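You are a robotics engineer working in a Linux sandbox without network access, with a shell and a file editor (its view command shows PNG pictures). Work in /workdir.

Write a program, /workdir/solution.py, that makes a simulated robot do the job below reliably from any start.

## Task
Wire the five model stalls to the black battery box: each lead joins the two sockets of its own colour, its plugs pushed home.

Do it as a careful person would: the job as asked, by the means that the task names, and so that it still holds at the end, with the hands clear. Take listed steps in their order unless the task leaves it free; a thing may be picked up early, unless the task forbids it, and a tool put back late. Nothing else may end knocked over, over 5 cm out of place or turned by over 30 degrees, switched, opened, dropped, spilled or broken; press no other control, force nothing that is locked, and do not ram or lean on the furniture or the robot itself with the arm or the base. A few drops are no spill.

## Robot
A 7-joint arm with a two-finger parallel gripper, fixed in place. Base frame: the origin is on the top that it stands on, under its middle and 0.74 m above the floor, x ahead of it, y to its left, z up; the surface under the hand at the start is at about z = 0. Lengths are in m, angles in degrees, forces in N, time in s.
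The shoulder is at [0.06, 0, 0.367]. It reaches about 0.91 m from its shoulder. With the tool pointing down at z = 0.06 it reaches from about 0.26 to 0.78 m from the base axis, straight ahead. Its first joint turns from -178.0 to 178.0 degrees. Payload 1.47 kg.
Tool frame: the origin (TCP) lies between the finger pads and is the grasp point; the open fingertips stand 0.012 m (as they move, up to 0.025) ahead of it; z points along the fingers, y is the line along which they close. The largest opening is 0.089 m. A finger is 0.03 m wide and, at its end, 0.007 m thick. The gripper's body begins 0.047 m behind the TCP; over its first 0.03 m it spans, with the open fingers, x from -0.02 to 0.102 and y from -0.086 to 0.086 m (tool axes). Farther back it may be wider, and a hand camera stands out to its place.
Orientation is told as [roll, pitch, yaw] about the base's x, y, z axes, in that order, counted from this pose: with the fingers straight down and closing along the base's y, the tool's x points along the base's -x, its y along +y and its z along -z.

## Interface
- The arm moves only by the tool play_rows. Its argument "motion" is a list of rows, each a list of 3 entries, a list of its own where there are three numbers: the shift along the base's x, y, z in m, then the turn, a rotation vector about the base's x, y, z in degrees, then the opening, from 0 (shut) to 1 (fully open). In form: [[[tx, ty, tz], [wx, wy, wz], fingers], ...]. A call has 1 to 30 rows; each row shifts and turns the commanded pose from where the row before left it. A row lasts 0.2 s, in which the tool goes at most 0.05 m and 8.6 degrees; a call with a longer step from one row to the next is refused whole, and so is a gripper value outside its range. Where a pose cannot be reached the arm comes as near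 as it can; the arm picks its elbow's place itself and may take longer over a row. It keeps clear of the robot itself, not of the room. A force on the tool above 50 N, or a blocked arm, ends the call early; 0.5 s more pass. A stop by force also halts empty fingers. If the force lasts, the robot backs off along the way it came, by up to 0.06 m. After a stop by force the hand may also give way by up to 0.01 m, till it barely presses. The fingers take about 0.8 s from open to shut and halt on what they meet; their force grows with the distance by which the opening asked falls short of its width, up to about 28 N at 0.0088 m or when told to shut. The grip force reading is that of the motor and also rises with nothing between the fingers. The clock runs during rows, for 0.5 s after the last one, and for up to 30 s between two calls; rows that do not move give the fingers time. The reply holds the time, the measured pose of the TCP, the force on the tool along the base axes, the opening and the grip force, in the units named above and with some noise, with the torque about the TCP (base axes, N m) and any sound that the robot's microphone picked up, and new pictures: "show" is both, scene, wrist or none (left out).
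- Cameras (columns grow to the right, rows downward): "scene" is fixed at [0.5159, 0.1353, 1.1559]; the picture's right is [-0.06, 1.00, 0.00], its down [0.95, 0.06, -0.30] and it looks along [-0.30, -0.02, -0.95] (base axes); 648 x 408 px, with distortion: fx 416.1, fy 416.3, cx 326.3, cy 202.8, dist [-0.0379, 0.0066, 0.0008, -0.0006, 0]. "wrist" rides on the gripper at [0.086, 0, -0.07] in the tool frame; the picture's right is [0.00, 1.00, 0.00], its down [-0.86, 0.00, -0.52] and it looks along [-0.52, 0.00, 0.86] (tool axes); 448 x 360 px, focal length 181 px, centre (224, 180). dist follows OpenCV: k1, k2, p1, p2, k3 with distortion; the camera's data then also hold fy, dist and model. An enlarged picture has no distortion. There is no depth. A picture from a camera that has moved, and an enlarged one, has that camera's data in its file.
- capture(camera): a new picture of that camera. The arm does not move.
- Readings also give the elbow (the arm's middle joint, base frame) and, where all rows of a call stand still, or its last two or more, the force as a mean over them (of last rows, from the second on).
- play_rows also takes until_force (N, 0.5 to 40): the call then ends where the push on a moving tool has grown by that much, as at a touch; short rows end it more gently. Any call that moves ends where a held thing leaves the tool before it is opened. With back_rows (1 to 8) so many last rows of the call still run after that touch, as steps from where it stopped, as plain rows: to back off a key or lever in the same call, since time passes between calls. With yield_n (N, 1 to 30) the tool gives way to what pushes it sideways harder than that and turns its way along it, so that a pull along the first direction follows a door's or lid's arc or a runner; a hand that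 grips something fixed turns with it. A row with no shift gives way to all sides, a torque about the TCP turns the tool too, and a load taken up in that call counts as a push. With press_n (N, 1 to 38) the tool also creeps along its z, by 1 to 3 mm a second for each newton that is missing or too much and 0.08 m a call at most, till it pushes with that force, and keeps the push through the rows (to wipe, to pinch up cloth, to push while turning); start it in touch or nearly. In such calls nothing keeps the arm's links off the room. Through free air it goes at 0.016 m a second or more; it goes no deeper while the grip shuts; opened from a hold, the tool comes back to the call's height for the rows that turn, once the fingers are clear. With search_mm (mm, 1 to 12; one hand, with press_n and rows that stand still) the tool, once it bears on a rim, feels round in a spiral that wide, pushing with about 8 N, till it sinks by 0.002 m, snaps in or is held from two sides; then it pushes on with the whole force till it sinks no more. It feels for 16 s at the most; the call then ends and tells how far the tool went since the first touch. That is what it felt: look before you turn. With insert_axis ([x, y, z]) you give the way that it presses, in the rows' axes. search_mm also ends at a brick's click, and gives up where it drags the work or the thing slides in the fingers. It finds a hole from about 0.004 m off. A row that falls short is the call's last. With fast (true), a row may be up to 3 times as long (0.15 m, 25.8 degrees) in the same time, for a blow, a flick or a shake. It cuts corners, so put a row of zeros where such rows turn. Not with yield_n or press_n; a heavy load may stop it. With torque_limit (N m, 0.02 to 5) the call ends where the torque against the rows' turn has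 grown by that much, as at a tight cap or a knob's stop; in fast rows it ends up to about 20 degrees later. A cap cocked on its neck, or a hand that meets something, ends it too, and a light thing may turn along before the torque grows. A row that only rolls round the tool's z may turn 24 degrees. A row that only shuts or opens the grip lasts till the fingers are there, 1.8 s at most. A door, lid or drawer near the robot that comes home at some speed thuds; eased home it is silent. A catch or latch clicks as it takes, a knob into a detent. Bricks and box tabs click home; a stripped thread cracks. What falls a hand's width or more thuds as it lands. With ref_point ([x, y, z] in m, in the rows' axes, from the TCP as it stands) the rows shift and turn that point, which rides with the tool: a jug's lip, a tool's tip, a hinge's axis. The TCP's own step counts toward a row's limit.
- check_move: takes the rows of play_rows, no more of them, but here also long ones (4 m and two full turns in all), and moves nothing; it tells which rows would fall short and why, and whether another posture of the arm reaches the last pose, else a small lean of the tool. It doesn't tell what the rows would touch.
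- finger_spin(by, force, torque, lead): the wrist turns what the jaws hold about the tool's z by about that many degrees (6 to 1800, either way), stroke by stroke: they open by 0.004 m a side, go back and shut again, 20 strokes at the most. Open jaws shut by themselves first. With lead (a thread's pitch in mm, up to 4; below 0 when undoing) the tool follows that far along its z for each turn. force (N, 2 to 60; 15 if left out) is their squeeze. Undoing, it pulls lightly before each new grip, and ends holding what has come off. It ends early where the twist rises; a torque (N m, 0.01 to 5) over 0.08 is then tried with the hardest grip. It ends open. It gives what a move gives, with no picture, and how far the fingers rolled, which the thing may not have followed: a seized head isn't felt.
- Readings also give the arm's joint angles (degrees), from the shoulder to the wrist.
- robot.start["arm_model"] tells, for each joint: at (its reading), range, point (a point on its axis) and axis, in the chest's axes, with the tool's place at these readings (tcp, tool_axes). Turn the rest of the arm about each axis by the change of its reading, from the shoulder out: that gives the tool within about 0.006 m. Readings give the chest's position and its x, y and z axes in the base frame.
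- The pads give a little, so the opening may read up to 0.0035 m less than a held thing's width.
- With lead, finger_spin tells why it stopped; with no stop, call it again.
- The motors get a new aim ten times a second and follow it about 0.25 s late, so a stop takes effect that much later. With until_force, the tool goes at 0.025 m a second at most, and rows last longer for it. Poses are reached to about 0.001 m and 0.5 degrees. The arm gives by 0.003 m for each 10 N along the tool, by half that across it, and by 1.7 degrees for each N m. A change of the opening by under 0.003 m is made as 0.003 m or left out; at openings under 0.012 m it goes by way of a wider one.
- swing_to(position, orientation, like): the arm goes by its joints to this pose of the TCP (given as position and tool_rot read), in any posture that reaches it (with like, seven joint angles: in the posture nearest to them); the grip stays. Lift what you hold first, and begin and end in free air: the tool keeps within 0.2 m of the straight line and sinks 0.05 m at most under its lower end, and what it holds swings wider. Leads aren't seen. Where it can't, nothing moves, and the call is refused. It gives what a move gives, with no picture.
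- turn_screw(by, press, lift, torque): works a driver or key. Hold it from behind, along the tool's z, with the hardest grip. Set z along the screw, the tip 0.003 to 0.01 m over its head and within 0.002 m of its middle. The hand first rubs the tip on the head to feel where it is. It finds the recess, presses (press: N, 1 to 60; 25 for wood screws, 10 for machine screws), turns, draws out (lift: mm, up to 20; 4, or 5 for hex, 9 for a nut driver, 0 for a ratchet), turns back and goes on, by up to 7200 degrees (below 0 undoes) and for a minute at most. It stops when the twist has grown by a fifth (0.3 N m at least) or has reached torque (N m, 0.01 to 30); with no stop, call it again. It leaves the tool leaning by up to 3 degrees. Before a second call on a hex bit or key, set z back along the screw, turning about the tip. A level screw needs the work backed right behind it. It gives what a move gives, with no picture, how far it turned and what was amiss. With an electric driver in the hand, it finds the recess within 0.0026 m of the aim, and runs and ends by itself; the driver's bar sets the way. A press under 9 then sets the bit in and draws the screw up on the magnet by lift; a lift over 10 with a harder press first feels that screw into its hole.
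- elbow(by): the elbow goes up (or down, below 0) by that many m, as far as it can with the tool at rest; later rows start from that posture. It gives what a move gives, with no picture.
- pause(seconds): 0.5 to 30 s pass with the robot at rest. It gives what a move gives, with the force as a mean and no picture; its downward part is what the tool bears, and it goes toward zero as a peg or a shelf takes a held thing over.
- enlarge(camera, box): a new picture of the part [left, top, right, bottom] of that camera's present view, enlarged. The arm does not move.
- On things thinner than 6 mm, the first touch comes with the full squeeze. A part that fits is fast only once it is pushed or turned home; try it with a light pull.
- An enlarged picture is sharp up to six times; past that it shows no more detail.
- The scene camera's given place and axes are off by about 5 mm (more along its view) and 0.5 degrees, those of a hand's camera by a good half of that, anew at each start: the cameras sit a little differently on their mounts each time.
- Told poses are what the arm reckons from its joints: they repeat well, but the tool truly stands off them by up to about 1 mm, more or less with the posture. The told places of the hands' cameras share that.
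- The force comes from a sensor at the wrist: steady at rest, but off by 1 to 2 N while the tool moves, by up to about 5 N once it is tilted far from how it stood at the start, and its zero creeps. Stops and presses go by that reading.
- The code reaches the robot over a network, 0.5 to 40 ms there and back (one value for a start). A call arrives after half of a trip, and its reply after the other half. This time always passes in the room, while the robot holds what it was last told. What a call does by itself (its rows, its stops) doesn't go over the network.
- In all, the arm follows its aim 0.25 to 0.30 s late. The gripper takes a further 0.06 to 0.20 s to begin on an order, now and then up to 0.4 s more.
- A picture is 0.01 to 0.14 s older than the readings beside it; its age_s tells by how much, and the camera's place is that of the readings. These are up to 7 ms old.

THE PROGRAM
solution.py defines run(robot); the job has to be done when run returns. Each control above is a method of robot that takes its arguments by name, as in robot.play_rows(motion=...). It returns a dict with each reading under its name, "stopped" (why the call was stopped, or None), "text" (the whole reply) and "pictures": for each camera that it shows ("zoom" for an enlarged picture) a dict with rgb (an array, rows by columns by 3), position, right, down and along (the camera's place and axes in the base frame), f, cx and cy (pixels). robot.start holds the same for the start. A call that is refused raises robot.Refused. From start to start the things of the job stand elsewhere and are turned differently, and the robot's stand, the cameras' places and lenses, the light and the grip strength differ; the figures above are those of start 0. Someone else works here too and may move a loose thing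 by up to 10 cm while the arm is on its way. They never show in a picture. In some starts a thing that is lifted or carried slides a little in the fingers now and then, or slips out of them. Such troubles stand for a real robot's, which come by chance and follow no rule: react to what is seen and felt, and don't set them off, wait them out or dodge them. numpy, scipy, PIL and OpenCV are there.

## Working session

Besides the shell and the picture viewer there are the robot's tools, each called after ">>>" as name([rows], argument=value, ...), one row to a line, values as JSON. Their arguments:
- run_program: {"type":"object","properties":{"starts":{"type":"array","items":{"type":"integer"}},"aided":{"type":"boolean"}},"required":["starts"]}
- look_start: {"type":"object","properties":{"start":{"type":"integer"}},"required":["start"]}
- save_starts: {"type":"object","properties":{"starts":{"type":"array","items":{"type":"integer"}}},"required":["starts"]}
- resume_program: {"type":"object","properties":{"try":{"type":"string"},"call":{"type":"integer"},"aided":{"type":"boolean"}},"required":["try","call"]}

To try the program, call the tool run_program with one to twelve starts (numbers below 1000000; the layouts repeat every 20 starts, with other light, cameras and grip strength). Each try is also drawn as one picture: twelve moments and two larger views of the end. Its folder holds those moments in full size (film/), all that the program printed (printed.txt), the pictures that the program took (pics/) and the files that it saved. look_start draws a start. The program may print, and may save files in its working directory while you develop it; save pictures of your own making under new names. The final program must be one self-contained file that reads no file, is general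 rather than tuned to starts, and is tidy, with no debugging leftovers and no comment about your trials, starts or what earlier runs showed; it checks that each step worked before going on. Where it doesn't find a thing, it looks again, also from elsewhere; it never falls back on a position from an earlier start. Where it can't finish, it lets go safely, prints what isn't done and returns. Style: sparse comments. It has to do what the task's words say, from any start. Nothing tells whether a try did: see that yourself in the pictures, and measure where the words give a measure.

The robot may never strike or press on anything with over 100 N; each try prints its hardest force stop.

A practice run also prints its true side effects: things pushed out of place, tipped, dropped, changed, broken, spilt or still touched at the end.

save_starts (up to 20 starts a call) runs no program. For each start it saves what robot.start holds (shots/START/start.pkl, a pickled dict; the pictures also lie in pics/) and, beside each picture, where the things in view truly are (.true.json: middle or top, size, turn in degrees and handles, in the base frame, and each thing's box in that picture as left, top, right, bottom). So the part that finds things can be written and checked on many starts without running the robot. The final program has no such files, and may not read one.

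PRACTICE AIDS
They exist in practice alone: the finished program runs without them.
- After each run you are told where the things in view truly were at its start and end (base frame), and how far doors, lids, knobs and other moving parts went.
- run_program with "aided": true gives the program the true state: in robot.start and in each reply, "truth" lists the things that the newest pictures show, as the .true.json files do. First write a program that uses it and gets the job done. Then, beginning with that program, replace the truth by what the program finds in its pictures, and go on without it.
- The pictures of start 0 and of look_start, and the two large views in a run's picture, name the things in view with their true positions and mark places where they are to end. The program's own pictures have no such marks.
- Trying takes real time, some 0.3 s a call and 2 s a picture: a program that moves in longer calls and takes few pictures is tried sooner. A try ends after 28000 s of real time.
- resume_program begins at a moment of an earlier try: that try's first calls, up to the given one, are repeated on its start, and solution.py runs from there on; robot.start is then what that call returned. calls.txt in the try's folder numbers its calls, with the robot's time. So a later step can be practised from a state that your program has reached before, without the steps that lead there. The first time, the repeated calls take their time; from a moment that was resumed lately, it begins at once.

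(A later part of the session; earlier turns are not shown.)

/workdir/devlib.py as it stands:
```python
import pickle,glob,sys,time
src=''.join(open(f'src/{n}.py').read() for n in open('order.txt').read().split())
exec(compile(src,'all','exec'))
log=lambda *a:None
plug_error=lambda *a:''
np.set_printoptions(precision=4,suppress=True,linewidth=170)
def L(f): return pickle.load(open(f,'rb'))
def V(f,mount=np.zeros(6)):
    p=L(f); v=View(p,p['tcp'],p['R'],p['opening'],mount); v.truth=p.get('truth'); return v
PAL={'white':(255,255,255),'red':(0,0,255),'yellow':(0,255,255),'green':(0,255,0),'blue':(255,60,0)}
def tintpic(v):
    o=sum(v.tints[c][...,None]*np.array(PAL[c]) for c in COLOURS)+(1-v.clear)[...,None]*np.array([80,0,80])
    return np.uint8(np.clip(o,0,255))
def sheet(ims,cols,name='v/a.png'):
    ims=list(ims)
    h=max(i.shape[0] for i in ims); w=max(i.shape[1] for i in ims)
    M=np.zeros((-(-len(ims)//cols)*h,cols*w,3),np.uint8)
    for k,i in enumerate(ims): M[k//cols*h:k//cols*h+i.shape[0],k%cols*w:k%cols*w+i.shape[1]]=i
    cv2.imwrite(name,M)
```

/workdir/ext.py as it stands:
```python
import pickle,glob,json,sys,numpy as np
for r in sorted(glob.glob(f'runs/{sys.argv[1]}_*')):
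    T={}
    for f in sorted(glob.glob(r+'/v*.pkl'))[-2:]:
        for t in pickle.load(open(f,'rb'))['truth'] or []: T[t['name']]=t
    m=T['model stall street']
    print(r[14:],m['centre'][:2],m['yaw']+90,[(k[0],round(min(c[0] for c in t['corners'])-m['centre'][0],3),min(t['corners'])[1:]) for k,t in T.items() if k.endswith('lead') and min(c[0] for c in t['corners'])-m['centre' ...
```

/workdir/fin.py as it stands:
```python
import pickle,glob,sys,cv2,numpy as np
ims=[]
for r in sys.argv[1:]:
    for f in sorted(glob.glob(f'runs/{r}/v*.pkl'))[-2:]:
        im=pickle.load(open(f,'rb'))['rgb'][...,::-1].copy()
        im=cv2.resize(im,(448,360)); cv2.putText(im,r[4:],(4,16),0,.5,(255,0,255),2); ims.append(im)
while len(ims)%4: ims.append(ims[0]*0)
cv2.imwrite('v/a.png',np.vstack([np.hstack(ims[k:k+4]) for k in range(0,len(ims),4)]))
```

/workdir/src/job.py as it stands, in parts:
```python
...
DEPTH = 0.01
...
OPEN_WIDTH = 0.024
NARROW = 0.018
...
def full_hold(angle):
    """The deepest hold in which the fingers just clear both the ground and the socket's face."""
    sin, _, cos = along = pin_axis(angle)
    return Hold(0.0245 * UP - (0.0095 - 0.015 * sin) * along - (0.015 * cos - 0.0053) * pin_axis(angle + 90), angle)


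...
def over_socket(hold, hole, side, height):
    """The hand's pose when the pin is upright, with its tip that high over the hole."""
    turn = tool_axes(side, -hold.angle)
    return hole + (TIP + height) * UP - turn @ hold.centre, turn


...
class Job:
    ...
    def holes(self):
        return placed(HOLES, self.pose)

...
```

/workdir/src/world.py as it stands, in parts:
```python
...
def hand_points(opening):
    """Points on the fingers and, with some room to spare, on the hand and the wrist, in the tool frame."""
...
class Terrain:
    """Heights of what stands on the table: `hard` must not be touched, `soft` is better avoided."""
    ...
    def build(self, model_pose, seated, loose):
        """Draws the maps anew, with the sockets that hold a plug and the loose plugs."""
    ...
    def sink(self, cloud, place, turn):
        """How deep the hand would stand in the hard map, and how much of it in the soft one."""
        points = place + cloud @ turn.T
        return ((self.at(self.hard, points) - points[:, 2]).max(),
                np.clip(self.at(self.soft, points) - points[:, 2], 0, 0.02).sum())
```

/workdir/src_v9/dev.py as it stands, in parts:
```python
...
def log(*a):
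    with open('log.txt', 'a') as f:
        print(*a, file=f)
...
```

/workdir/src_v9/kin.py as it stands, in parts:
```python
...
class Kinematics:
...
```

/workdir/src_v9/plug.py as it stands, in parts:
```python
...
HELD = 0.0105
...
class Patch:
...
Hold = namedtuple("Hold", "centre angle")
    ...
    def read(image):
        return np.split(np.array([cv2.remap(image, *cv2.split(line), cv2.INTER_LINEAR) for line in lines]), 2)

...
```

```bash
cd /workdir; python3 ext.py 042; for s in 82 71 92 60 102; do echo == $s; grep -h "NOTE slide" runs/042_start$s/log.txt; python3 lg.py 042_start$s | cut -c1-420 | tail -n +5; done
```

```text
102 [0.272, 0.102] 0.0 [('r', -0.096, [0.058, 0.069]), ('y', -0.115, [0.02, 0.09]), ('g', -0.097, [0.229, 0.075]), ('b', -0.116, [0.008, 0.076]), ('w', -0.095, [0.171, 0.069])]
60 [0.295, -0.05] 0.0 [('r', -0.111, [-0.093, 0.064]), ('g', -0.093, [0.085, 0.083]), ('b', -0.106, [-0.22, 0.043])]
63 [0.294, -0.006] 2.0 [('r', -0.101, [-0.065, 0.071]), ('g', -0.091, [0.104, 0.083]), ('b', -0.104, [-0.14, 0.077]), ('w', -0.087, [0.052, 0.081])]
66 [0.298, -0.054] -1.0 [('r', -0.11, [-0.088, 0.079]), ('g', -0.09, [0.074, 0.077]), ('b', -0.109, [-0.18, 0.073])]
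69 [0.297, 0.056] -1.0 [('r', -0.112, [0.014, 0.088]), ('y', -0.093, [-0.041, 0.061]), ('g', -0.094, [0.186, 0.076]), ('b', -0.11, [-0.105, 0.049])]
71 [0.286, 0.091] -3.0 [('y', -0.096, [0.0, 0.075]), ('b', -0.152, [-0.045, 0.063])]
74 [0.289, 0.051] 6.0 [('r', -0.087, [-0.005, 0.09]), ('g', -0.108, [0.168, 0.075]), ('b', -0.089, [-0.128, 0.041]), ('w', -0.094, [0.115, 0.079])]
77 [0.269, 0.099] 0.0 [('y', -0.091, [0.002, 0.08]), ('g', -0.093, [0.229, 0.076]), ('b', -0.101, [-0.078, 0.021]), ('w', -0.086, [0.161, 0.077])]
78 [0.297, 0.001] 0.0 [('r', -0.109, [-0.043, 0.09]), ('y', -0.09, [-0.1, 0.066]), ('g', -0.093, [0.129, 0.074]), ('b', -0.105, [-0.135, 0.055])]
82 [0.284, 0.099] 4.0 [('r', -0.117, [0.069, 0.074]), ('g', -0.113, [0.226, 0.064]), ('b', -0.094, [-0.086, 0.037]), ('w', -0.092, [0.154, 0.078])]
92 [0.27, 0.09] 2.0 [('r', -0.103, [0.035, 0.079]), ('y', -0.086, [0.021, 0.075]), ('g', -0.093, [0.223, 0.083]), ('b', -0.1, [-0.043, 0.061]), ('w', -0.088, [0.148, 0.081])]
97 [0.269, 0.1] -1.0 [('r', -0.111, [0.058, 0.092]), ('y', -0.088, [0.011, 0.078]), ('g', -0.099, [0.22, 0.068]), ('b', -0.098, [-0.034, 0.085]), ('w', -0.087, [0.164, 0.078])]
== 82
NOTE slide 40 37 [-16.4, -0.6, 9.7]
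4:yellow [8] 325.4 at(0.29,-0.14,0.020)a100 s2/0.94  h100 h101 PIV-5 h15 h14 h14 p-0.9>-4.5@14 !regrip 28.3 0.0124 p-9.3>-15.2@20s =>T-0.6/0.39T0
5:green [4, 7] 437.5 at(0.15,-0.23,0.020)a30 s-4/0.95  h29 h31[e2,-2] h32[e2,-1] p-1.7>-1.7@16 p-3.6>-11.4@16s =>T-0.7/0.37T-0
6:green [7] 516.2 at(0.28,0.36,0.020)a90 s1/0.95  h91 h92[e3,+2] PIV-6 h17 h17 h17[e2,+1] p-0.6>-4.8@12 p-4.8>-9.6@18s =>T-0.0/0.38T0
7:red [2, 9] 617.6 at(0.16,0.39,0.020)a30 s-2/0.93  h29 h33[e2,-3] h34 PIV-8 h32[e4,-4] merr2 h33[e2,-3] PIV-8 h31[e5,-5] merr3 h34[e3,-2] h35[e3,-1] PIV-9 h31[e5,-4] merr2 h33[e2,-1] !arm finds no way with red plug
8:red [2, 9] 776.2 at(0.26,0.31,0.020)a90 s13/0.94  h83F[e3,+4] h86 PIV-6 h25[e2,-0] h25 h25 p-1.1>-4.5@12 p-4.5>-10.1@22s =>T-0.1/0.40T-0
9:red [9] 933.2 at(0.30,-0.12,0.020)a110 s14/0.94  h97 h103 PIV-6 h13 h13 h13 p-1.2>-5.8@13 !regrip 27.8 0.012 p-8.9>-12.9@14s =>T0.1/0.39T0
10:blue [0, 6] 1043.6 at(0.16,0.47,0.020)a30 s-3/0.94  h29 h31 h31P p-3.2>-10.7@18s =>T-0.9/0.28T-0
11:blue [6] 1113.3 !shift (Hold(centre=array([0.046 , 0. , 0.0188]), a 
12:blue [6] 1168.6 at(0.34,-0.21,0.020)a90 s1/0.94  h91 h93[e2,+1] PIV-5 h15 h15 h15 !sweep 200 6+30 0.4 h15 !sweep 380 12+12 -0.0 h15 !sweep 200 6+30 0.4 h15 !sweep 200 6+30 0.3 h15 p-0.4>-3.8@13 p-3.8>-10.2@23s =>T0.6/0.34T0 !FINAL white3:-0 white5:1 red2:-0 red9:0 yellow1:-0 yellow8:1 green4:-0 green7:0 blue0:-0 blue6:0 cpu 59
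== 71
NOTE slide 40 38 [-15.5, 0.7, 10.1]
4:green [4, 7] 430.1 at(0.17,-0.20,0.020)a30 s-4/0.95  h29 h29 h29 p-1.4>-10.6@19s =>T-0.5/0.32T-0
5:green [7] 505.0 at(0.25,0.32,0.020)a90 s6/0.94  h85 h87 PIV-5 h17 h17 h17 !sweep 315 6+18 -0.2 h17 p-1.7>-9.0@13s =>T-2.6/0.41T1
6:red [2, 9] 617.5 at(0.16,0.40,0.020)a30 s-3/0.94  h30 h29 h28 p-2.1>-6.0@14 p-6.0>-10.4@14s =>T-0.2/0.27T-0
7:red [9] 692.5 at(0.27,-0.13,0.020)a110 s13/0.93  h98 h97 PIV-2 h17 h17 h17 p-0.9>-4.5@13 !regrip 28.3 0.0119 p-8.6>-13.4@24s =>T-0.8/0.33T1
8:blue [0, 6] 810.3 at(0.16,0.47,0.020)a30 s-4/0.95  h29 h31 h28 p-2.3>-6.5@14 p-6.5>-10.8@14s =>T-1.6/0.31T-0
9:blue [6] 884.9 at(0.23,-0.10,0.026)a88 s26/0.96  h88F[e3,+2] h87 PIV-3 h16 h17 h18 p-1.0>-4.6@12 !regrip 27.7 0.0119 p-8.7>-13.1@21s =>T1.1/0.38T2 !FINAL white3:1 white5:1 red2:-0 red9:1 yellow1:-0 yellow8:1 green4:-0 green7:0 blue0:-0 blue6:2 cpu 49
== 92
NOTE slide 40 39 [-13.6, -0.6, 9.8]
4:green [4, 7] 424.2 at(0.16,-0.21,0.020)a30 s-2/0.97  h30 h31 h29 p-0.9>-5.4@13 p-5.4>-10.5@18s =>T-0.6/0.35T-0
5:green [7] 500.3 at(0.26,0.34,0.020)a90 s5/0.95  h85 h85 PIV-5 h14 h13 h12 p-1.1>-4.6@12 !regrip 28.0 0.012 p-8.7>-14.0@18s =>T-7.6/0.39T1
6:red [2, 9] 609.4 at(0.15,0.40,0.020)a30 s-4/0.95  h30 h32 h32 !arm finds no way with red plug
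7:red [2, 9] 699.4 at(0.23,0.35,0.028)a59 s37/0.96 o17 h54 h54 PIV-4 h21 h21 h22[e3,-2] p-3.4>-6.6@16 p-6.6>-13.7@22s =>T-0.1/0.34T1
8:red [9] 863.3 at(0.29,-0.14,0.020)a100 s2/0.92  h99 h101 PIV-4 h16 h15 h16 p-1.2>-4.6@12 p-4.6>-9.7@18s =>T0.3/0.39T0
9:blue [0, 6] 970.8 at(0.15,0.47,0.020)a30 s-5/0.96  h30 h31 h31P p-2.7>-10.3@19s =>T-1.2/0.26T-0
10:blue [6] 1043.7 at(0.31,-0.15,0.020)a100 s1/0.93  h100 h100 PIV-6 h16 h16 h16 !sweep 315 6+18 -0.3 h17 p-1.6>-9.6@16s =>T0.4/0.39T0 !FINAL white3:-0 white5:1 red2:1 red9:0 yellow1:-0 yellow8:0 green4:-0 green7:1 blue0:-0 blue6:0 cpu 51
== 60
NOTE slide 24 21 [-16.0, -0.5, 10.1]
4:green [4, 7] 474.6 at(0.21,-0.37,0.020)a30 s0/0.98  h30 h31 h30 p-2.0>-5.7@13 p-5.7>-10.5@19s =>T-1.0/0.38T-0
5:green [7] 549.0 at(0.31,0.22,0.020)a90 s3/0.94  h90P[e4,+1] h91[e3,+2] PIV-3 h17P[e3,+17] h17P[e11,-17] h17P[e12,-18] p-2.1>-2.2@9 p-2.1>-2.5@7 p-2.1>-2.4@12 p-1.2>-2.7@11 p-2.2>-2.8@12 p-2.3>-2.7@11 p-2.1>-2.7@12 p-0.8>-1.0@12 p-1.1>-4.2@16 p-4.2>-10.1@29 !regrip 28.0 0.012 p-8.2>-11.7@29 !regrip 28.2 0.012 p-7.9>-11.6@34 =>F3.0/0.34TOUT h17P[e14,-16] !green plug has shifted in fingers
6:green [7] 750.2 at(0.39,0.20,0.020)a90 s3/0.94  h91 h90 PIV-8 h15 h14 h14 p-1.6>-10.0@19s =>T0.5/0.45T0
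7:red [2, 9] 851.1 at(0.21,0.24,0.020)a30 s-4/0.93  h30 h32[e4,-5] h32[e3,-5] h35[e2,-2] !arm finds no way with red plug
8:red [2, 9] 954.0 at(0.30,0.18,0.020)a100 s1/0.94  h101 h98 PIV-7 h29 h29 h30 p-2.4>-9.8@15s =>T0.3/0.45T-0
9:red [9] 1114.2 at(0.31,-0.27,0.020)a90 s11/0.96  h80 h81[e2,+2] PIV-6 h15 h18 h18 p-1.3>-9.9@15s =>T0.4/0.39T0
10:blue [0, 6] 1222.7 at(0.21,0.32,0.020)a30 s-3/0.94  h30 h31 h29 p-1.9>-1.9@10 p-1.5>-6.7@13 p-6.7>-10.9@17s =>T-1.5/0.42T-0
11:blue [6] 1296.2 at(0.31,-0.30,0.020)a90 s1/0.93  h90 h90 PIV-4 h16 h15 h15 p-1.5>-9.9@16s =>T0.2/0.43T0 !FINAL white3:1 white5:1 red2:-0 red9:0 yellow1:-0 yellow8:1 green4:-0 green7:0 blue0:-0 blue6:0 cpu 61
== 102
NOTE slide 40 40 [-12.2, 0.0, 7.7]
4:yellow [8] 468.0 at(0.28,-0.17,0.020)a110 s2/0.81  h110 h110 PIV-3 h17 h17 h18 p-1.7>-5.6@14 !regrip 27.7 0.0122 p-8.2>-12.5@16s =>T-0.8/0.44T1
5:green [4, 7] 582.8 at(0.15,-0.23,0.020)a30 s-5/0.95  h29 h31 h31 p-2.0>-6.2@14 p-6.2>-10.7@16s =>T-0.5/0.39T-0
6:green [7] 656.7 at(0.27,0.37,0.020)a90 s4/0.94  h90 h91 PIV-5 h14 h14 h12 !sweep 325 6+15 -0.8 h11 p-1.7>-5.2@13 !regrip 27.3 0.0122 p-7.9>-13.1@15s =>T-3.1/0.32T0
7:red [2, 9] 777.3 at(0.16,0.40,0.020)a30 s-2/0.93  h30 h31 h31 h32 p-0.8>-6.3@13 p-6.3>-10.5@14s =>T0.1/0.36T-0
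8:red [9] 859.3 at(0.27,-0.12,0.020)a110 s15/0.95  h95 h97 PIV-3 h12 h12 h13 p-1.0>-5.2@14 !regrip 28.0 0.0122 p-8.4>-13.8@21s =>T-2.6/0.31T0
9:blue [0, 6] 973.5 at(0.16,0.47,0.020)a30 s-4/0.94  h30 h35F h35 h34 p-1.2>-5.2@13 p-5.2>-10.4@23s =>T0.0/0.38T-0
10:blue [6] 1054.7 at(0.25,-0.11,0.025)a96 s18/0.94  h96F h96[e2,+1] PIV-3 h16 h16 h16 p-2.5>-6.4@16 !regrip 27.7 0.0122 p-8.4>-13.5@21s =>T0.6/0.39T1 !FINAL white3:-0 white5:1 red2:-0 red9:0 yellow1:1 yellow8:1 green4:-0 green7:0 blue0:-0 blue6:1 cpu 67
```

```bash
cd /workdir && python3 fin.py 042_start71 042_start82 042_start97 042_start77 042_start102 042_start92
```

```text
(no output)
```

View /workdir/v/a.png

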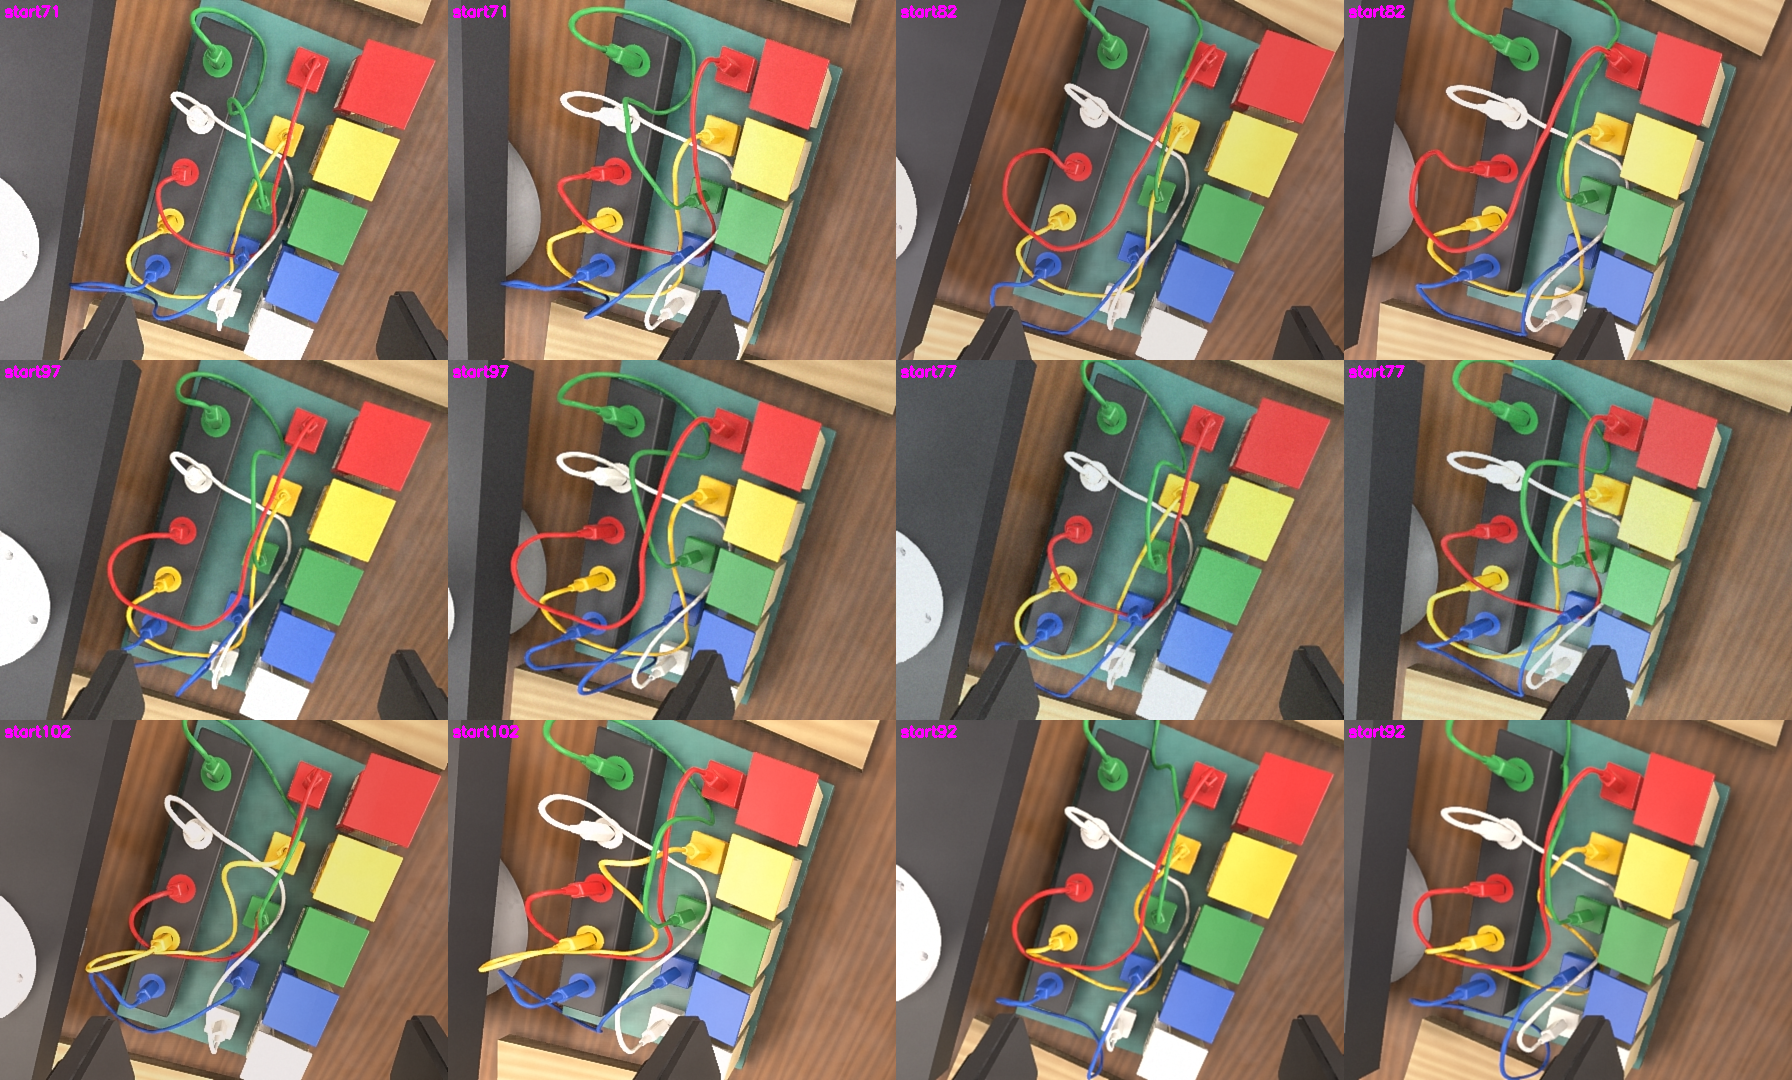

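```bash
cd /workdir && cat > hl.py <<'E'
import sys,re
for a in sys.argv[1:]:
    r,b=a.split(':'); B=open(f'runs/{r}/log.txt').read().split('=====')[int(b)+1].splitlines(); print('==',a)
    for l in B:
        if l.startswith(('  HELD','ways','PIVOT','STUCK','  # check')): print(re.sub(r'\s+',' ',l)[:200])
E
python3 hl.py 042_start82:7 042_start92:6 042_start60:7 042_start60:5 | grep -v "^ways.*best [0-3]\.[0-9]$"; python3 lg.py 042_start102 | head -4 | cut -c1-330; for s in 77 97 74 66 63 69 78; do python3 lg.py 042_start$s | grep "red \[2\|blue" | cut -c1-120; done
```

```text
== 042_start82:7
 HELD (-7.9,-0.1,27.7,29) near 0.51 0.52 true(-6.1,0.8,28.0,30) tiperr 2.0 da -1 prior (-7.1,0.0,26.3,30) near (-7.9,-0.1,27.7,29) far (-8.3,-0.1,28.1,29) lean 60 side 177 pic 85
 HELD (-6.3,0.1,28.5,33) near 0.47 0.48 true(-6.0,-0.6,27.6,37) tiperr 2.1 da -3 prior (-7.9,-0.1,27.7,29) near (-6.3,0.1,28.5,33) far (-4.4,0.3,26.1,33) lean -30 side 10 pic 87
ways 4 [(-3.3, array([ 0., -18.])), (-3.3, array([ 0., -18.]))] best -3.3
 HELD (-5.6,1.4,27.8,34) near 0.46 0.47 true(-6.2,-0.2,28.1,36) tiperr 0.3 da -2 prior (-6.3,0.1,28.5,33) near (-5.6,1.4,27.8,34) far (-5.2,1.2,27.4,34) lean -18 side 0 pic 89
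PIVOT [-7.8, -1.1, 1.4] False [5.2 0. 1.1]
 HELD (-6.7,-0.0,29.2,32) near 0.47 0.48 true(-6.1,-1.1,27.1,36) tiperr 3.5 da -4 prior (-7.0,1.4,28.7,26) near (-6.7,-0.0,29.2,32) far (-7.3,0.3,30.0,36) lean -29 side 0 pic 91
ways 4 [(-3.3, array([ 0., -17.])), (-3.3, array([ 0., -17.]))] best -3.3
 HELD (-6.3,0.9,29.0,33) near 0.46 0.46 true(-6.6,-0.7,27.7,37) tiperr 2.1 da -3 prior (-6.7,-0.0,29.2,32) near (-6.3,0.9,29.0,33) far (-5.4,1.3,27.7,33) lean -18 side 0 pic 93
PIVOT [-8.3, 0.1, 1.5] False [6.3 0.4 1.9]
 HELD (-7.8,0.3,30.7,31) near 0.47 0.48 true(-6.4,-0.5,27.1,36) tiperr 5.4 da -5 prior (-7.8,0.9,29.8,26) near (-7.8,0.3,30.7,31) far (-6.6,0.6,29.0,35) lean -29 side 1 pic 95
 HELD (-7.4,0.4,29.7,34) near 0.43 0.45 true(-6.1,-0.8,28.0,35) tiperr 2.8 da -2 prior (-7.8,0.3,30.7,31) near (-7.4,0.4,29.7,34) far (-6.4,0.7,28.5,35) lean -31 side 1 pic 97
ways 4 [(-3.5, array([ 2., -19.])), (-3.5, array([ 2., -19.]))] best -3.5
 HELD (-7.0,1.1,29.3,35) near 0.44 0.45 true(-5.9,-0.5,27.0,36) tiperr 2.9 da -1 prior (-7.4,0.4,29.7,34) near (-7.0,1.1,29.3,35) far (-6.4,1.0,28.5,35) lean -19 side 2 pic 99
PIVOT [-8.8, -1.3, -0.2] False [6.7 0.7 1.7]
 HELD (-7.7,0.3,30.6,31) near 0.47 0.47 true(-6.7,-0.8,27.3,35) tiperr 4.9 da -4 prior (-8.5,1.1,30.2,27) near (-7.7,0.3,30.6,31) far (-7.1,0.3,29.8,29) lean -29 side 2 pic 101
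 HELD (-7.3,0.0,29.5,33) near 0.47 0.49 true(-6.3,-0.2,28.2,35) tiperr 2.2 da -1 prior (-7.7,0.3,30.6,31) near (-7.3,0.0,29.5,33) far (-6.7,0.0,28.7,34) lean -31 side 3 pic 103
ways 1 [] best inf
STUCK the arm finds no way with the red plug
ways 30 [(5.3, array([83., 20.])), (5.6, array([83., 0.]))] best 5.3
== 042_start92:6
 HELD (-8.8,-0.2,27.7,30) near 0.47 0.48 true(-7.8,-0.1,27.4,30) tiperr 1.1 da -0 prior (-8.1,-0.0,26.9,30) near (-8.8,-0.2,27.7,30) far (-9.1,-0.2,28.0,27) lean 60 side -176 pic 82
 HELD (-8.4,-0.2,28.2,32) near 0.50 0.49 true(-7.7,0.1,27.3,31) tiperr 0.9 da 1 prior (-8.8,-0.2,27.7,30) near (-8.4,-0.2,28.2,32) far (-8.7,-0.2,28.6,33) lean -30 side 12 pic 84
ways 1 [(5.1, array([-38., -32.]))] best 5.1
 HELD (-8.3,-0.9,27.6,32) near 0.47 0.47 true(-7.7,0.2,27.3,33) tiperr 1.0 da -1 prior (-8.4,-0.2,28.2,32) near (-8.3,-0.9,27.6,32) far (-7.9,-0.9,27.2,33) lean -32 side -38 pic 86
STUCK the arm finds no way with the red plug
ways 30 [(6.8, array([83., 20.])), (7.8, array([83., 0.]))] best 6.8
== 042_start60:7
ways 18 [(6.5, array([ 10., -30.])), (6.8, array([ -0., -30.]))] best 6.5
ways 18 [(6.5, array([ 10., -30.])), (6.8, array([ -0., -30.]))] best 6.5
ways 18 [(6.1, array([ 10., -27.])), (6.2, array([ -0., -27.]))] best 6.1
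 HELD (-8.1,0.8,28.8,30) near 0.48 0.49 true(-7.2,-0.3,28.6,30) tiperr 1.0 da 0 prior (-8.1,0.0,26.9,30) near (-8.1,0.8,28.8,30) far (-8.4,0.9,29.2,30) lean 60 side 177 pic 102
 HELD (-7.1,-0.3,30.4,32) near 0.45 0.46 true(-6.3,-0.3,28.1,37) tiperr 4.2 da -5 prior (-8.1,0.8,28.8,30) near (-7.1,-0.3,30.4,32) far (-5.0,-0.2,27.5,34) lean -30 side 10 pic 104
 HELD (-6.7,-0.9,30.1,32) near 0.47 0.50 true(-6.1,0.5,29.2,37) tiperr 3.1 da -5 prior (-7.1,-0.3,30.4,32) near (-6.7,-0.9,30.1,32) far (-6.4,-0.6,29.7,37) lean -32 side -30 pic 106
 HELD (-6.6,-0.5,29.4,35) near 0.53 0.54 true(-6.3,-0.1,28.0,37) tiperr 2.2 da -2 prior (-6.7,-0.9,30.1,32) near (-6.6,-0.5,29.4,35) far (-6.0,-0.5,28.6,35) lean -32 side -30 pic 107
STUCK the arm finds no way with the red plug
ways 30 [(7.8, array([74., 0.])), (8.1, array([76., 0.]))] best 7.8
== 042_start60:5
 HELD (22.7,0.0,19.8,90) prior 0.37 0.36 true(22.9,-0.2,15.8,89) tiperr 3.6 da 1 prior (22.7,0.0,19.8,90) near (21.4,-0.1,19.5,89) far (23.9,-0.2,15.9,99) lean 0 side 43 pic 74
ways 3 [(-1.3, array([ -0., -30.])), (0.7, array([ -0., -20.]))] best -1.3
 HELD (21.4,-0.4,19.7,91) near 0.39 0.40 true(22.7,-0.0,16.0,89) tiperr 3.3 da 2 prior (22.7,0.0,19.8,90) near (21.4,-0.4,19.7,91) far (22.6,-0.2,17.9,99) lean -30 side 0 pic 76
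PIVOT [-2.8, 0.0, 0.1] False [-0. 0.1 -1.1]
 HELD (12.1,-0.4,32.3,17) prior 0.33 0.40 true(16.2,0.1,30.4,-0) tiperr 2.7 da 17 prior (12.1,-0.4,32.3,17) near (13.0,-1.3,33.5,19) far (11.0,0.5,41.9,11) lean -20 side 0 pic 78
 HELD (12.1,-0.4,32.3,17) prior 0.29 0.29 true(16.5,-0.5,31.0,34) tiperr 11.3 da -17 prior (12.1,-0.4,32.3,17) near (12.6,-0.7,34.2,16) far (12.9,-0.7,33.9,15) lean -17 side -50 pic 80
 HELD (12.1,-0.4,32.3,17) prior 0.37 0.36 true(17.1,0.3,31.9,35) tiperr 12.0 da -18 prior (12.1,-0.4,32.3,17) near (13.7,-1.1,33.0,22) far (14.0,-1.4,32.3,23) lean -17 side -50 pic 81
 HELD (12.1,-0.4,32.3,17) prior 0.35 0.37 true(15.1,-0.1,23.7,33) tiperr 14.2 da -16 prior (12.1,-0.4,32.3,17) near (9.3,-1.3,31.0,5) far (10.4,-1.3,29.5,4) lean -17 side -50 pic 83
STUCK the green plug has shifted in the fingers
ways 30 [(7.0, array([45., 20.])), (7.2, array([45., 0.]))] best 7.0
0:white [3, 5] 65.5 at(0.16,0.32,0.020)a30 s-2/0.97  h29 h29 h29 p-2.1>-6.3@14 p-6.3>-11.0@18s =>T-1.2/0.31T-0
1:white [5] 133.7 at(0.27,0.36,0.020)a90 s1/0.89  h90 h93 PIV-5 h15 h15 h15 p-1.4>-8.9@13s =>T1.1/0.36T1
2:yellow [1, 8] 236.3 !shift (Hold(centre=array([0.0745, 0. , 0.0599]), a 
3:yellow [1, 8] 321.9 at(0.37,-0.20,0.020)a90 s3/0.92  h89 h91[e2,+1] PIV-4 h25 h27 h27 p-0.5>-5.2@13 p-5.2>-9.4@15s =>T0.8/0.45T1
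6:red [2, 9] 586.7 at(0.18,0.39,0.020)a30 s-3/0.93  h30 h30 h30 p-2.1>-6.1@13 p-6.1>-10.6@15s =>T-0.2/0.30T-0
8:blue [0, 6] 763.4 at(0.18,0.47,0.020)a30 s-3/0.94  h29 h29 h29P p-2.9>-6.1@12 p-6.1>-10.8@19s =>T-0.8/0.26T-0
9:blue [6] 831.5 at(0.29,-0.16,0.020)a100 s2/0.93  h100P h101 PIV-3 h14 h14 h15 !sweep 310 6+21 -0.6 h15 !sweep 210 12+3
6:red [2, 9] 607.9 at(0.18,0.40,0.020)a30 s-3/0.94  h29 h32[e3,-1] h32[e3,-0] p-2.1>-2.2@10 p-2.5>-6.6@13 p-6.6>-11.6@20
8:blue [0, 6] 803.3 at(0.18,0.47,0.020)a30 s-3/0.94  h30 h32 h30 p-1.7>-1.8@11 p-2.4>-6.3@12 p-6.3>-11.3@18s =>T-0.5/0.2
9:blue [6] 878.5 at(0.29,-0.17,0.020)a100 s2/0.95  h100 h101[e2,+1] PIV-4 h14 h14 h14 !sweep 195 6+30 0.1 h14 !sweep 375
6:red [2, 9] 607.1 at(0.21,0.34,0.020)a30 s-4/0.94  h29 h29 h28[e2,+1] p-2.1>-10.8@15s =>T-2.8/0.35T-0
8:blue [0, 6] 792.3 at(0.20,0.42,0.020)a30 s-4/0.95  h29 h29P h29P p-2.5>-10.2@14s =>T-0.1/0.31T-0
9:blue [6] 861.2 at(0.35,-0.20,0.020)a90 s2/0.94  h91 h92 PIV-3 h14 h14 h14 !sweep 40 6+15 0.5 h13 !sweep 220 12+30 0.5 
6:red [2, 9] 604.8 at(0.22,0.25,0.020)a30 s-4/0.96  h29 h28 h28P[e2,-3] p-1.7>-1.8@17 p-3.1>-10.7@17s =>T0.5/0.36T-0
8:blue [0, 6] 797.4 at(0.21,0.33,0.020)a30 s-4/0.96  h29 h29 h29 p-2.3>-11.1@14s =>T-0.8/0.38T-0
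9:blue [6] 868.8 at(0.31,-0.31,0.020)a90 s2/0.95  h90 h92 PIV-3 h15 h14 h14[e2,-0] p-2.5>-9.2@15s =>T0.7/0.40T0 !FINAL w
6:red [2, 9] 609.5 at(0.20,0.29,0.020)a30 s2/0.96  h30 h30 h28 p-1.4>-5.6@12 p-5.6>-9.9@16s =>T-0.9/0.34T-0
8:blue [0, 6] 798.1 at(0.20,0.37,0.020)a30 s-3/0.94  h29 h29 h29 p-1.6>-10.0@13s =>T-0.3/0.30T-0
9:blue [6] 869.1 at(0.32,-0.27,0.020)a90 s1/0.93  h90 h89 PIV-4 h16 h16 h16 !sweep 335 6+12 0.2 h17 !sweep 485 12+30 0.6
6:red [2, 9] 592.6 at(0.21,0.34,0.020)a30 s-3/0.95  h30 h31[e2,-0] h29[e3,-2] p-3.7>-11.0@18s =>T-0.3/0.33T-0
8:blue [0, 6] 777.3 at(0.20,0.42,0.020)a30 s-3/0.95  h30 h29 h29P p-2.8>-6.6@14 p-6.6>-11.0@15s =>T-4.3/0.32T-0
9:blue [6] 849.4 at(0.31,-0.20,0.020)a100 s1/0.94  h100 h101 PIV-4 h18 h18 h18 p-1.5>-5.0@15 p-5.0>-9.4@17s =>T0.5/0.41T
6:red [2, 9] 622.9 at(0.21,0.30,0.020)a30 s4/0.95  h29 h28 h29 merr2 p-2.8>-11.1@15s =>T-1.3/0.33T-0
8:blue [0, 6] 811.8 at(0.21,0.38,0.020)a30 s-4/0.94  h30 h31 h30 merr2 p-2.0>-7.0@16 p-7.0>-11.1@21s =>T-0.5/0.37T1
9:blue [6] 885.1 at(0.31,-0.25,0.020)a90 s2/0.95  h90[e3,+0] h91[e3,+1] PIV-5 h15 h14[e2,+1] h15 p-3.1>-10.3@15s =>T-0.5
```

```bash
cd /workdir && cat > t31.py <<'E'
exec(open('devlib.py').read())
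import types
st=L(glob.glob('shots/*/start.pkl')[0])
J=Job.__new__(Job); J.arm=types.SimpleNamespace(kin=Kinematics(st)); J.pose=pose=np.array([.27,.1,0]); J.shut_hand,J.open_hand=hand_points(NARROW),hand_points(OPEN_WIDTH)
t=Terrain.__new__(Terrain); t.clutter=np.zeros(np.int32(np.round((t.HIGH-t.LOW)/t.CELL)),np.float32); t.boards=[]; J.terrain=t
for seated in ([3,5,1,8],[3,5,1,8,4,7]):
    t.build(pose,seated,[]); print(seated)
    for base,d in ((27,0),(27,3),(27,5),(27,7),(30,0),(30,2),(30,4),(30,7)):
        h=full_hold(float(base)); h=Hold(h.centre+[0,0,.001],h.angle+d)
        print('  ',base,d,*[f'{s}:{t.sink(J.shut_hand,*over_socket(h,J.holes()[2],s,-DEPTH))[0]*1000:.0f}' for s in range(-60,61,10)])
E
python3 t31.py; for r in runs/041_* runs/035_*; do python3 lg.py ${r#runs/} | grep "red \[2" | sed 's/.*  //; s/ p.*//' ; done | tr '\n' '|'; echo; for r in runs/04[12]_* runs/035_*; do python3 lg.py ${r#runs/} | grep "\[[0-4], .*a[23]" | grep " h3[4-9]" | sed "s|^|${r#runs/} |; s/ p-.*//" | cut -c1-130; done
```

```text
[3, 5, 1, 8]
   27 0 -60:-0 -50:-0 -40:-0 -30:-4 -20:-4 -10:-4 0:-4 10:-4 20:-4 30:-4 40:-0 50:-0 60:-0
   27 3 -60:2 -50:2 -40:2 -30:-3 -20:-1 -10:-1 0:-1 10:-1 20:-1 30:-3 40:2 50:2 60:2
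   27 5 -60:6 -50:3 -40:3 -30:2 -20:4 -10:4 0:4 10:4 20:4 30:2 40:3 50:3 60:6
   27 7 -60:8 -50:5 -40:5 -30:6 -20:9 -10:9 0:9 10:9 20:9 30:6 40:5 50:5 60:8
   30 0 -60:1 -50:1 -40:1 -30:-4 -20:-2 -10:-2 0:-2 10:-2 20:-2 30:-4 40:1 50:1 60:1
   30 2 -60:5 -50:2 -40:2 -30:0 -20:3 -10:3 0:3 10:3 20:3 30:0 40:2 50:2 60:5
   30 4 -60:7 -50:3 -40:3 -30:5 -20:7 -10:7 0:7 10:7 20:7 30:5 40:3 50:3 60:7
   30 7 -60:9 -50:6 -40:10 -30:13 -20:15 -10:15 0:15 10:15 20:15 30:13 40:10 50:6 60:9
[3, 5, 1, 8, 4, 7]
   27 0 -60:-0 -50:-0 -40:-0 -30:-4 -20:-4 -10:-4 0:-4 10:-4 20:-4 30:-4 40:-0 50:-0 60:-0
   27 3 -60:2 -50:2 -40:2 -30:-3 -20:-1 -10:-1 0:-1 10:-1 20:-1 30:-3 40:2 50:2 60:2
   27 5 -60:6 -50:3 -40:3 -30:2 -20:4 -10:4 0:4 10:4 20:4 30:2 40:3 50:3 60:6
   27 7 -60:8 -50:5 -40:5 -30:6 -20:9 -10:9 0:9 10:9 20:9 30:6 40:5 50:5 60:8
   30 0 -60:1 -50:1 -40:1 -30:-4 -20:-2 -10:-2 0:-2 10:-2 20:-2 30:-4 40:1 50:1 60:1
   30 2 -60:5 -50:2 -40:2 -30:0 -20:3 -10:3 0:3 10:3 20:3 30:0 40:2 50:2 60:5
   30 4 -60:7 -50:3 -40:3 -30:5 -20:7 -10:7 0:7 10:7 20:7 30:5 40:3 50:3 60:7
   30 7 -60:9 -50:6 -40:10 -30:13 -20:15 -10:15 0:15 10:15 20:15 30:13 40:10 50:6 60:9
h30 h30[e2,-1] h29[e2,-0]|h30 h30 h29|h29 h31 h28|h29 h29 h28|h30 h31[e2,-0] h29[e2,-1]|h29 h30 h29|h29 h31 h29|h29 h30[e2,-1] h31[e3,-1]|h30 h31 h31P|h29 h31 h30|h29 h29 h29P|h29 h30 h28|h29 h28[e2,-0] h32 !sweep 30 30 -0.9 h31 !sweep 38 30 -1.2 h29[e3,-2] !sweep 215 21 -1.3 h30[e3,-1]|h29 h31 h28|h30 h32 h32[e2,-2] h32|h29 h30 h29|h29 h28 h29[e2,-2] !sweep 20 30 -0.8 h28|h30 h29 h31|h30 h29 h27 !sweep 50 30 -0.9 h28[e3,-3]|h29 h29 h28|h30 h31 h31P|h30 h29 h29|h30 h31[e2,-0] h30[e3,-1]|h29 h30 h28|
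041_start62 9:blue [0, 6] 836.8 at(0.16,0.48,0.020)a30 s-4/0.95  h29 h38F h37 h34
041_start72 8:blue [0, 6] 780.8 at(0.15,0.48,0.020)a30 s-4/0.94  h29 h29 h36F[e0,+6] h32 h30[e4,-0]
042_start102 9:blue [0, 6] 973.5 at(0.16,0.47,0.020)a30 s-4/0.94  h30 h35F h35 h34
042_start60 0:white [3, 5] 55.5 at(0.21,0.21,0.020)a30 s-4/0.97  h30 h30P[e3,+9] h30P[e4,-9] p1.3>1.3@8 p1.2>1.2@7 p1.3>1.2@7 p1.2
042_start60 7:red [2, 9] 851.1 at(0.21,0.24,0.020)a30 s-4/0.93  h30 h32[e4,-5] h32[e3,-5] h35[e2,-2] !arm finds no way with red pl
042_start82 7:red [2, 9] 617.6 at(0.16,0.39,0.020)a30 s-2/0.93  h29 h33[e2,-3] h34 PIV-8 h32[e4,-4] merr2 h33[e2,-3] PIV-8 h31[e5,
042_start97 4:green [4, 7] 414.6 at(0.14,-0.22,0.020)a30 s-5/0.95  h29 h33[e3,-3] h34[e2,-1] h33
035_start25 8:blue [0, 6] 791.9 at(0.17,0.37,0.020)a30 s-5/0.94  h29 h33 h35 h33 h32
035_start32 6:green [4, 7] 568.7 at(0.16,-0.21,0.020)a30 s-4/0.97  h30 h32[e2,-4] !LOST MODEL h34 !LOST MODEL h34 h34 !sweep 36 30
```

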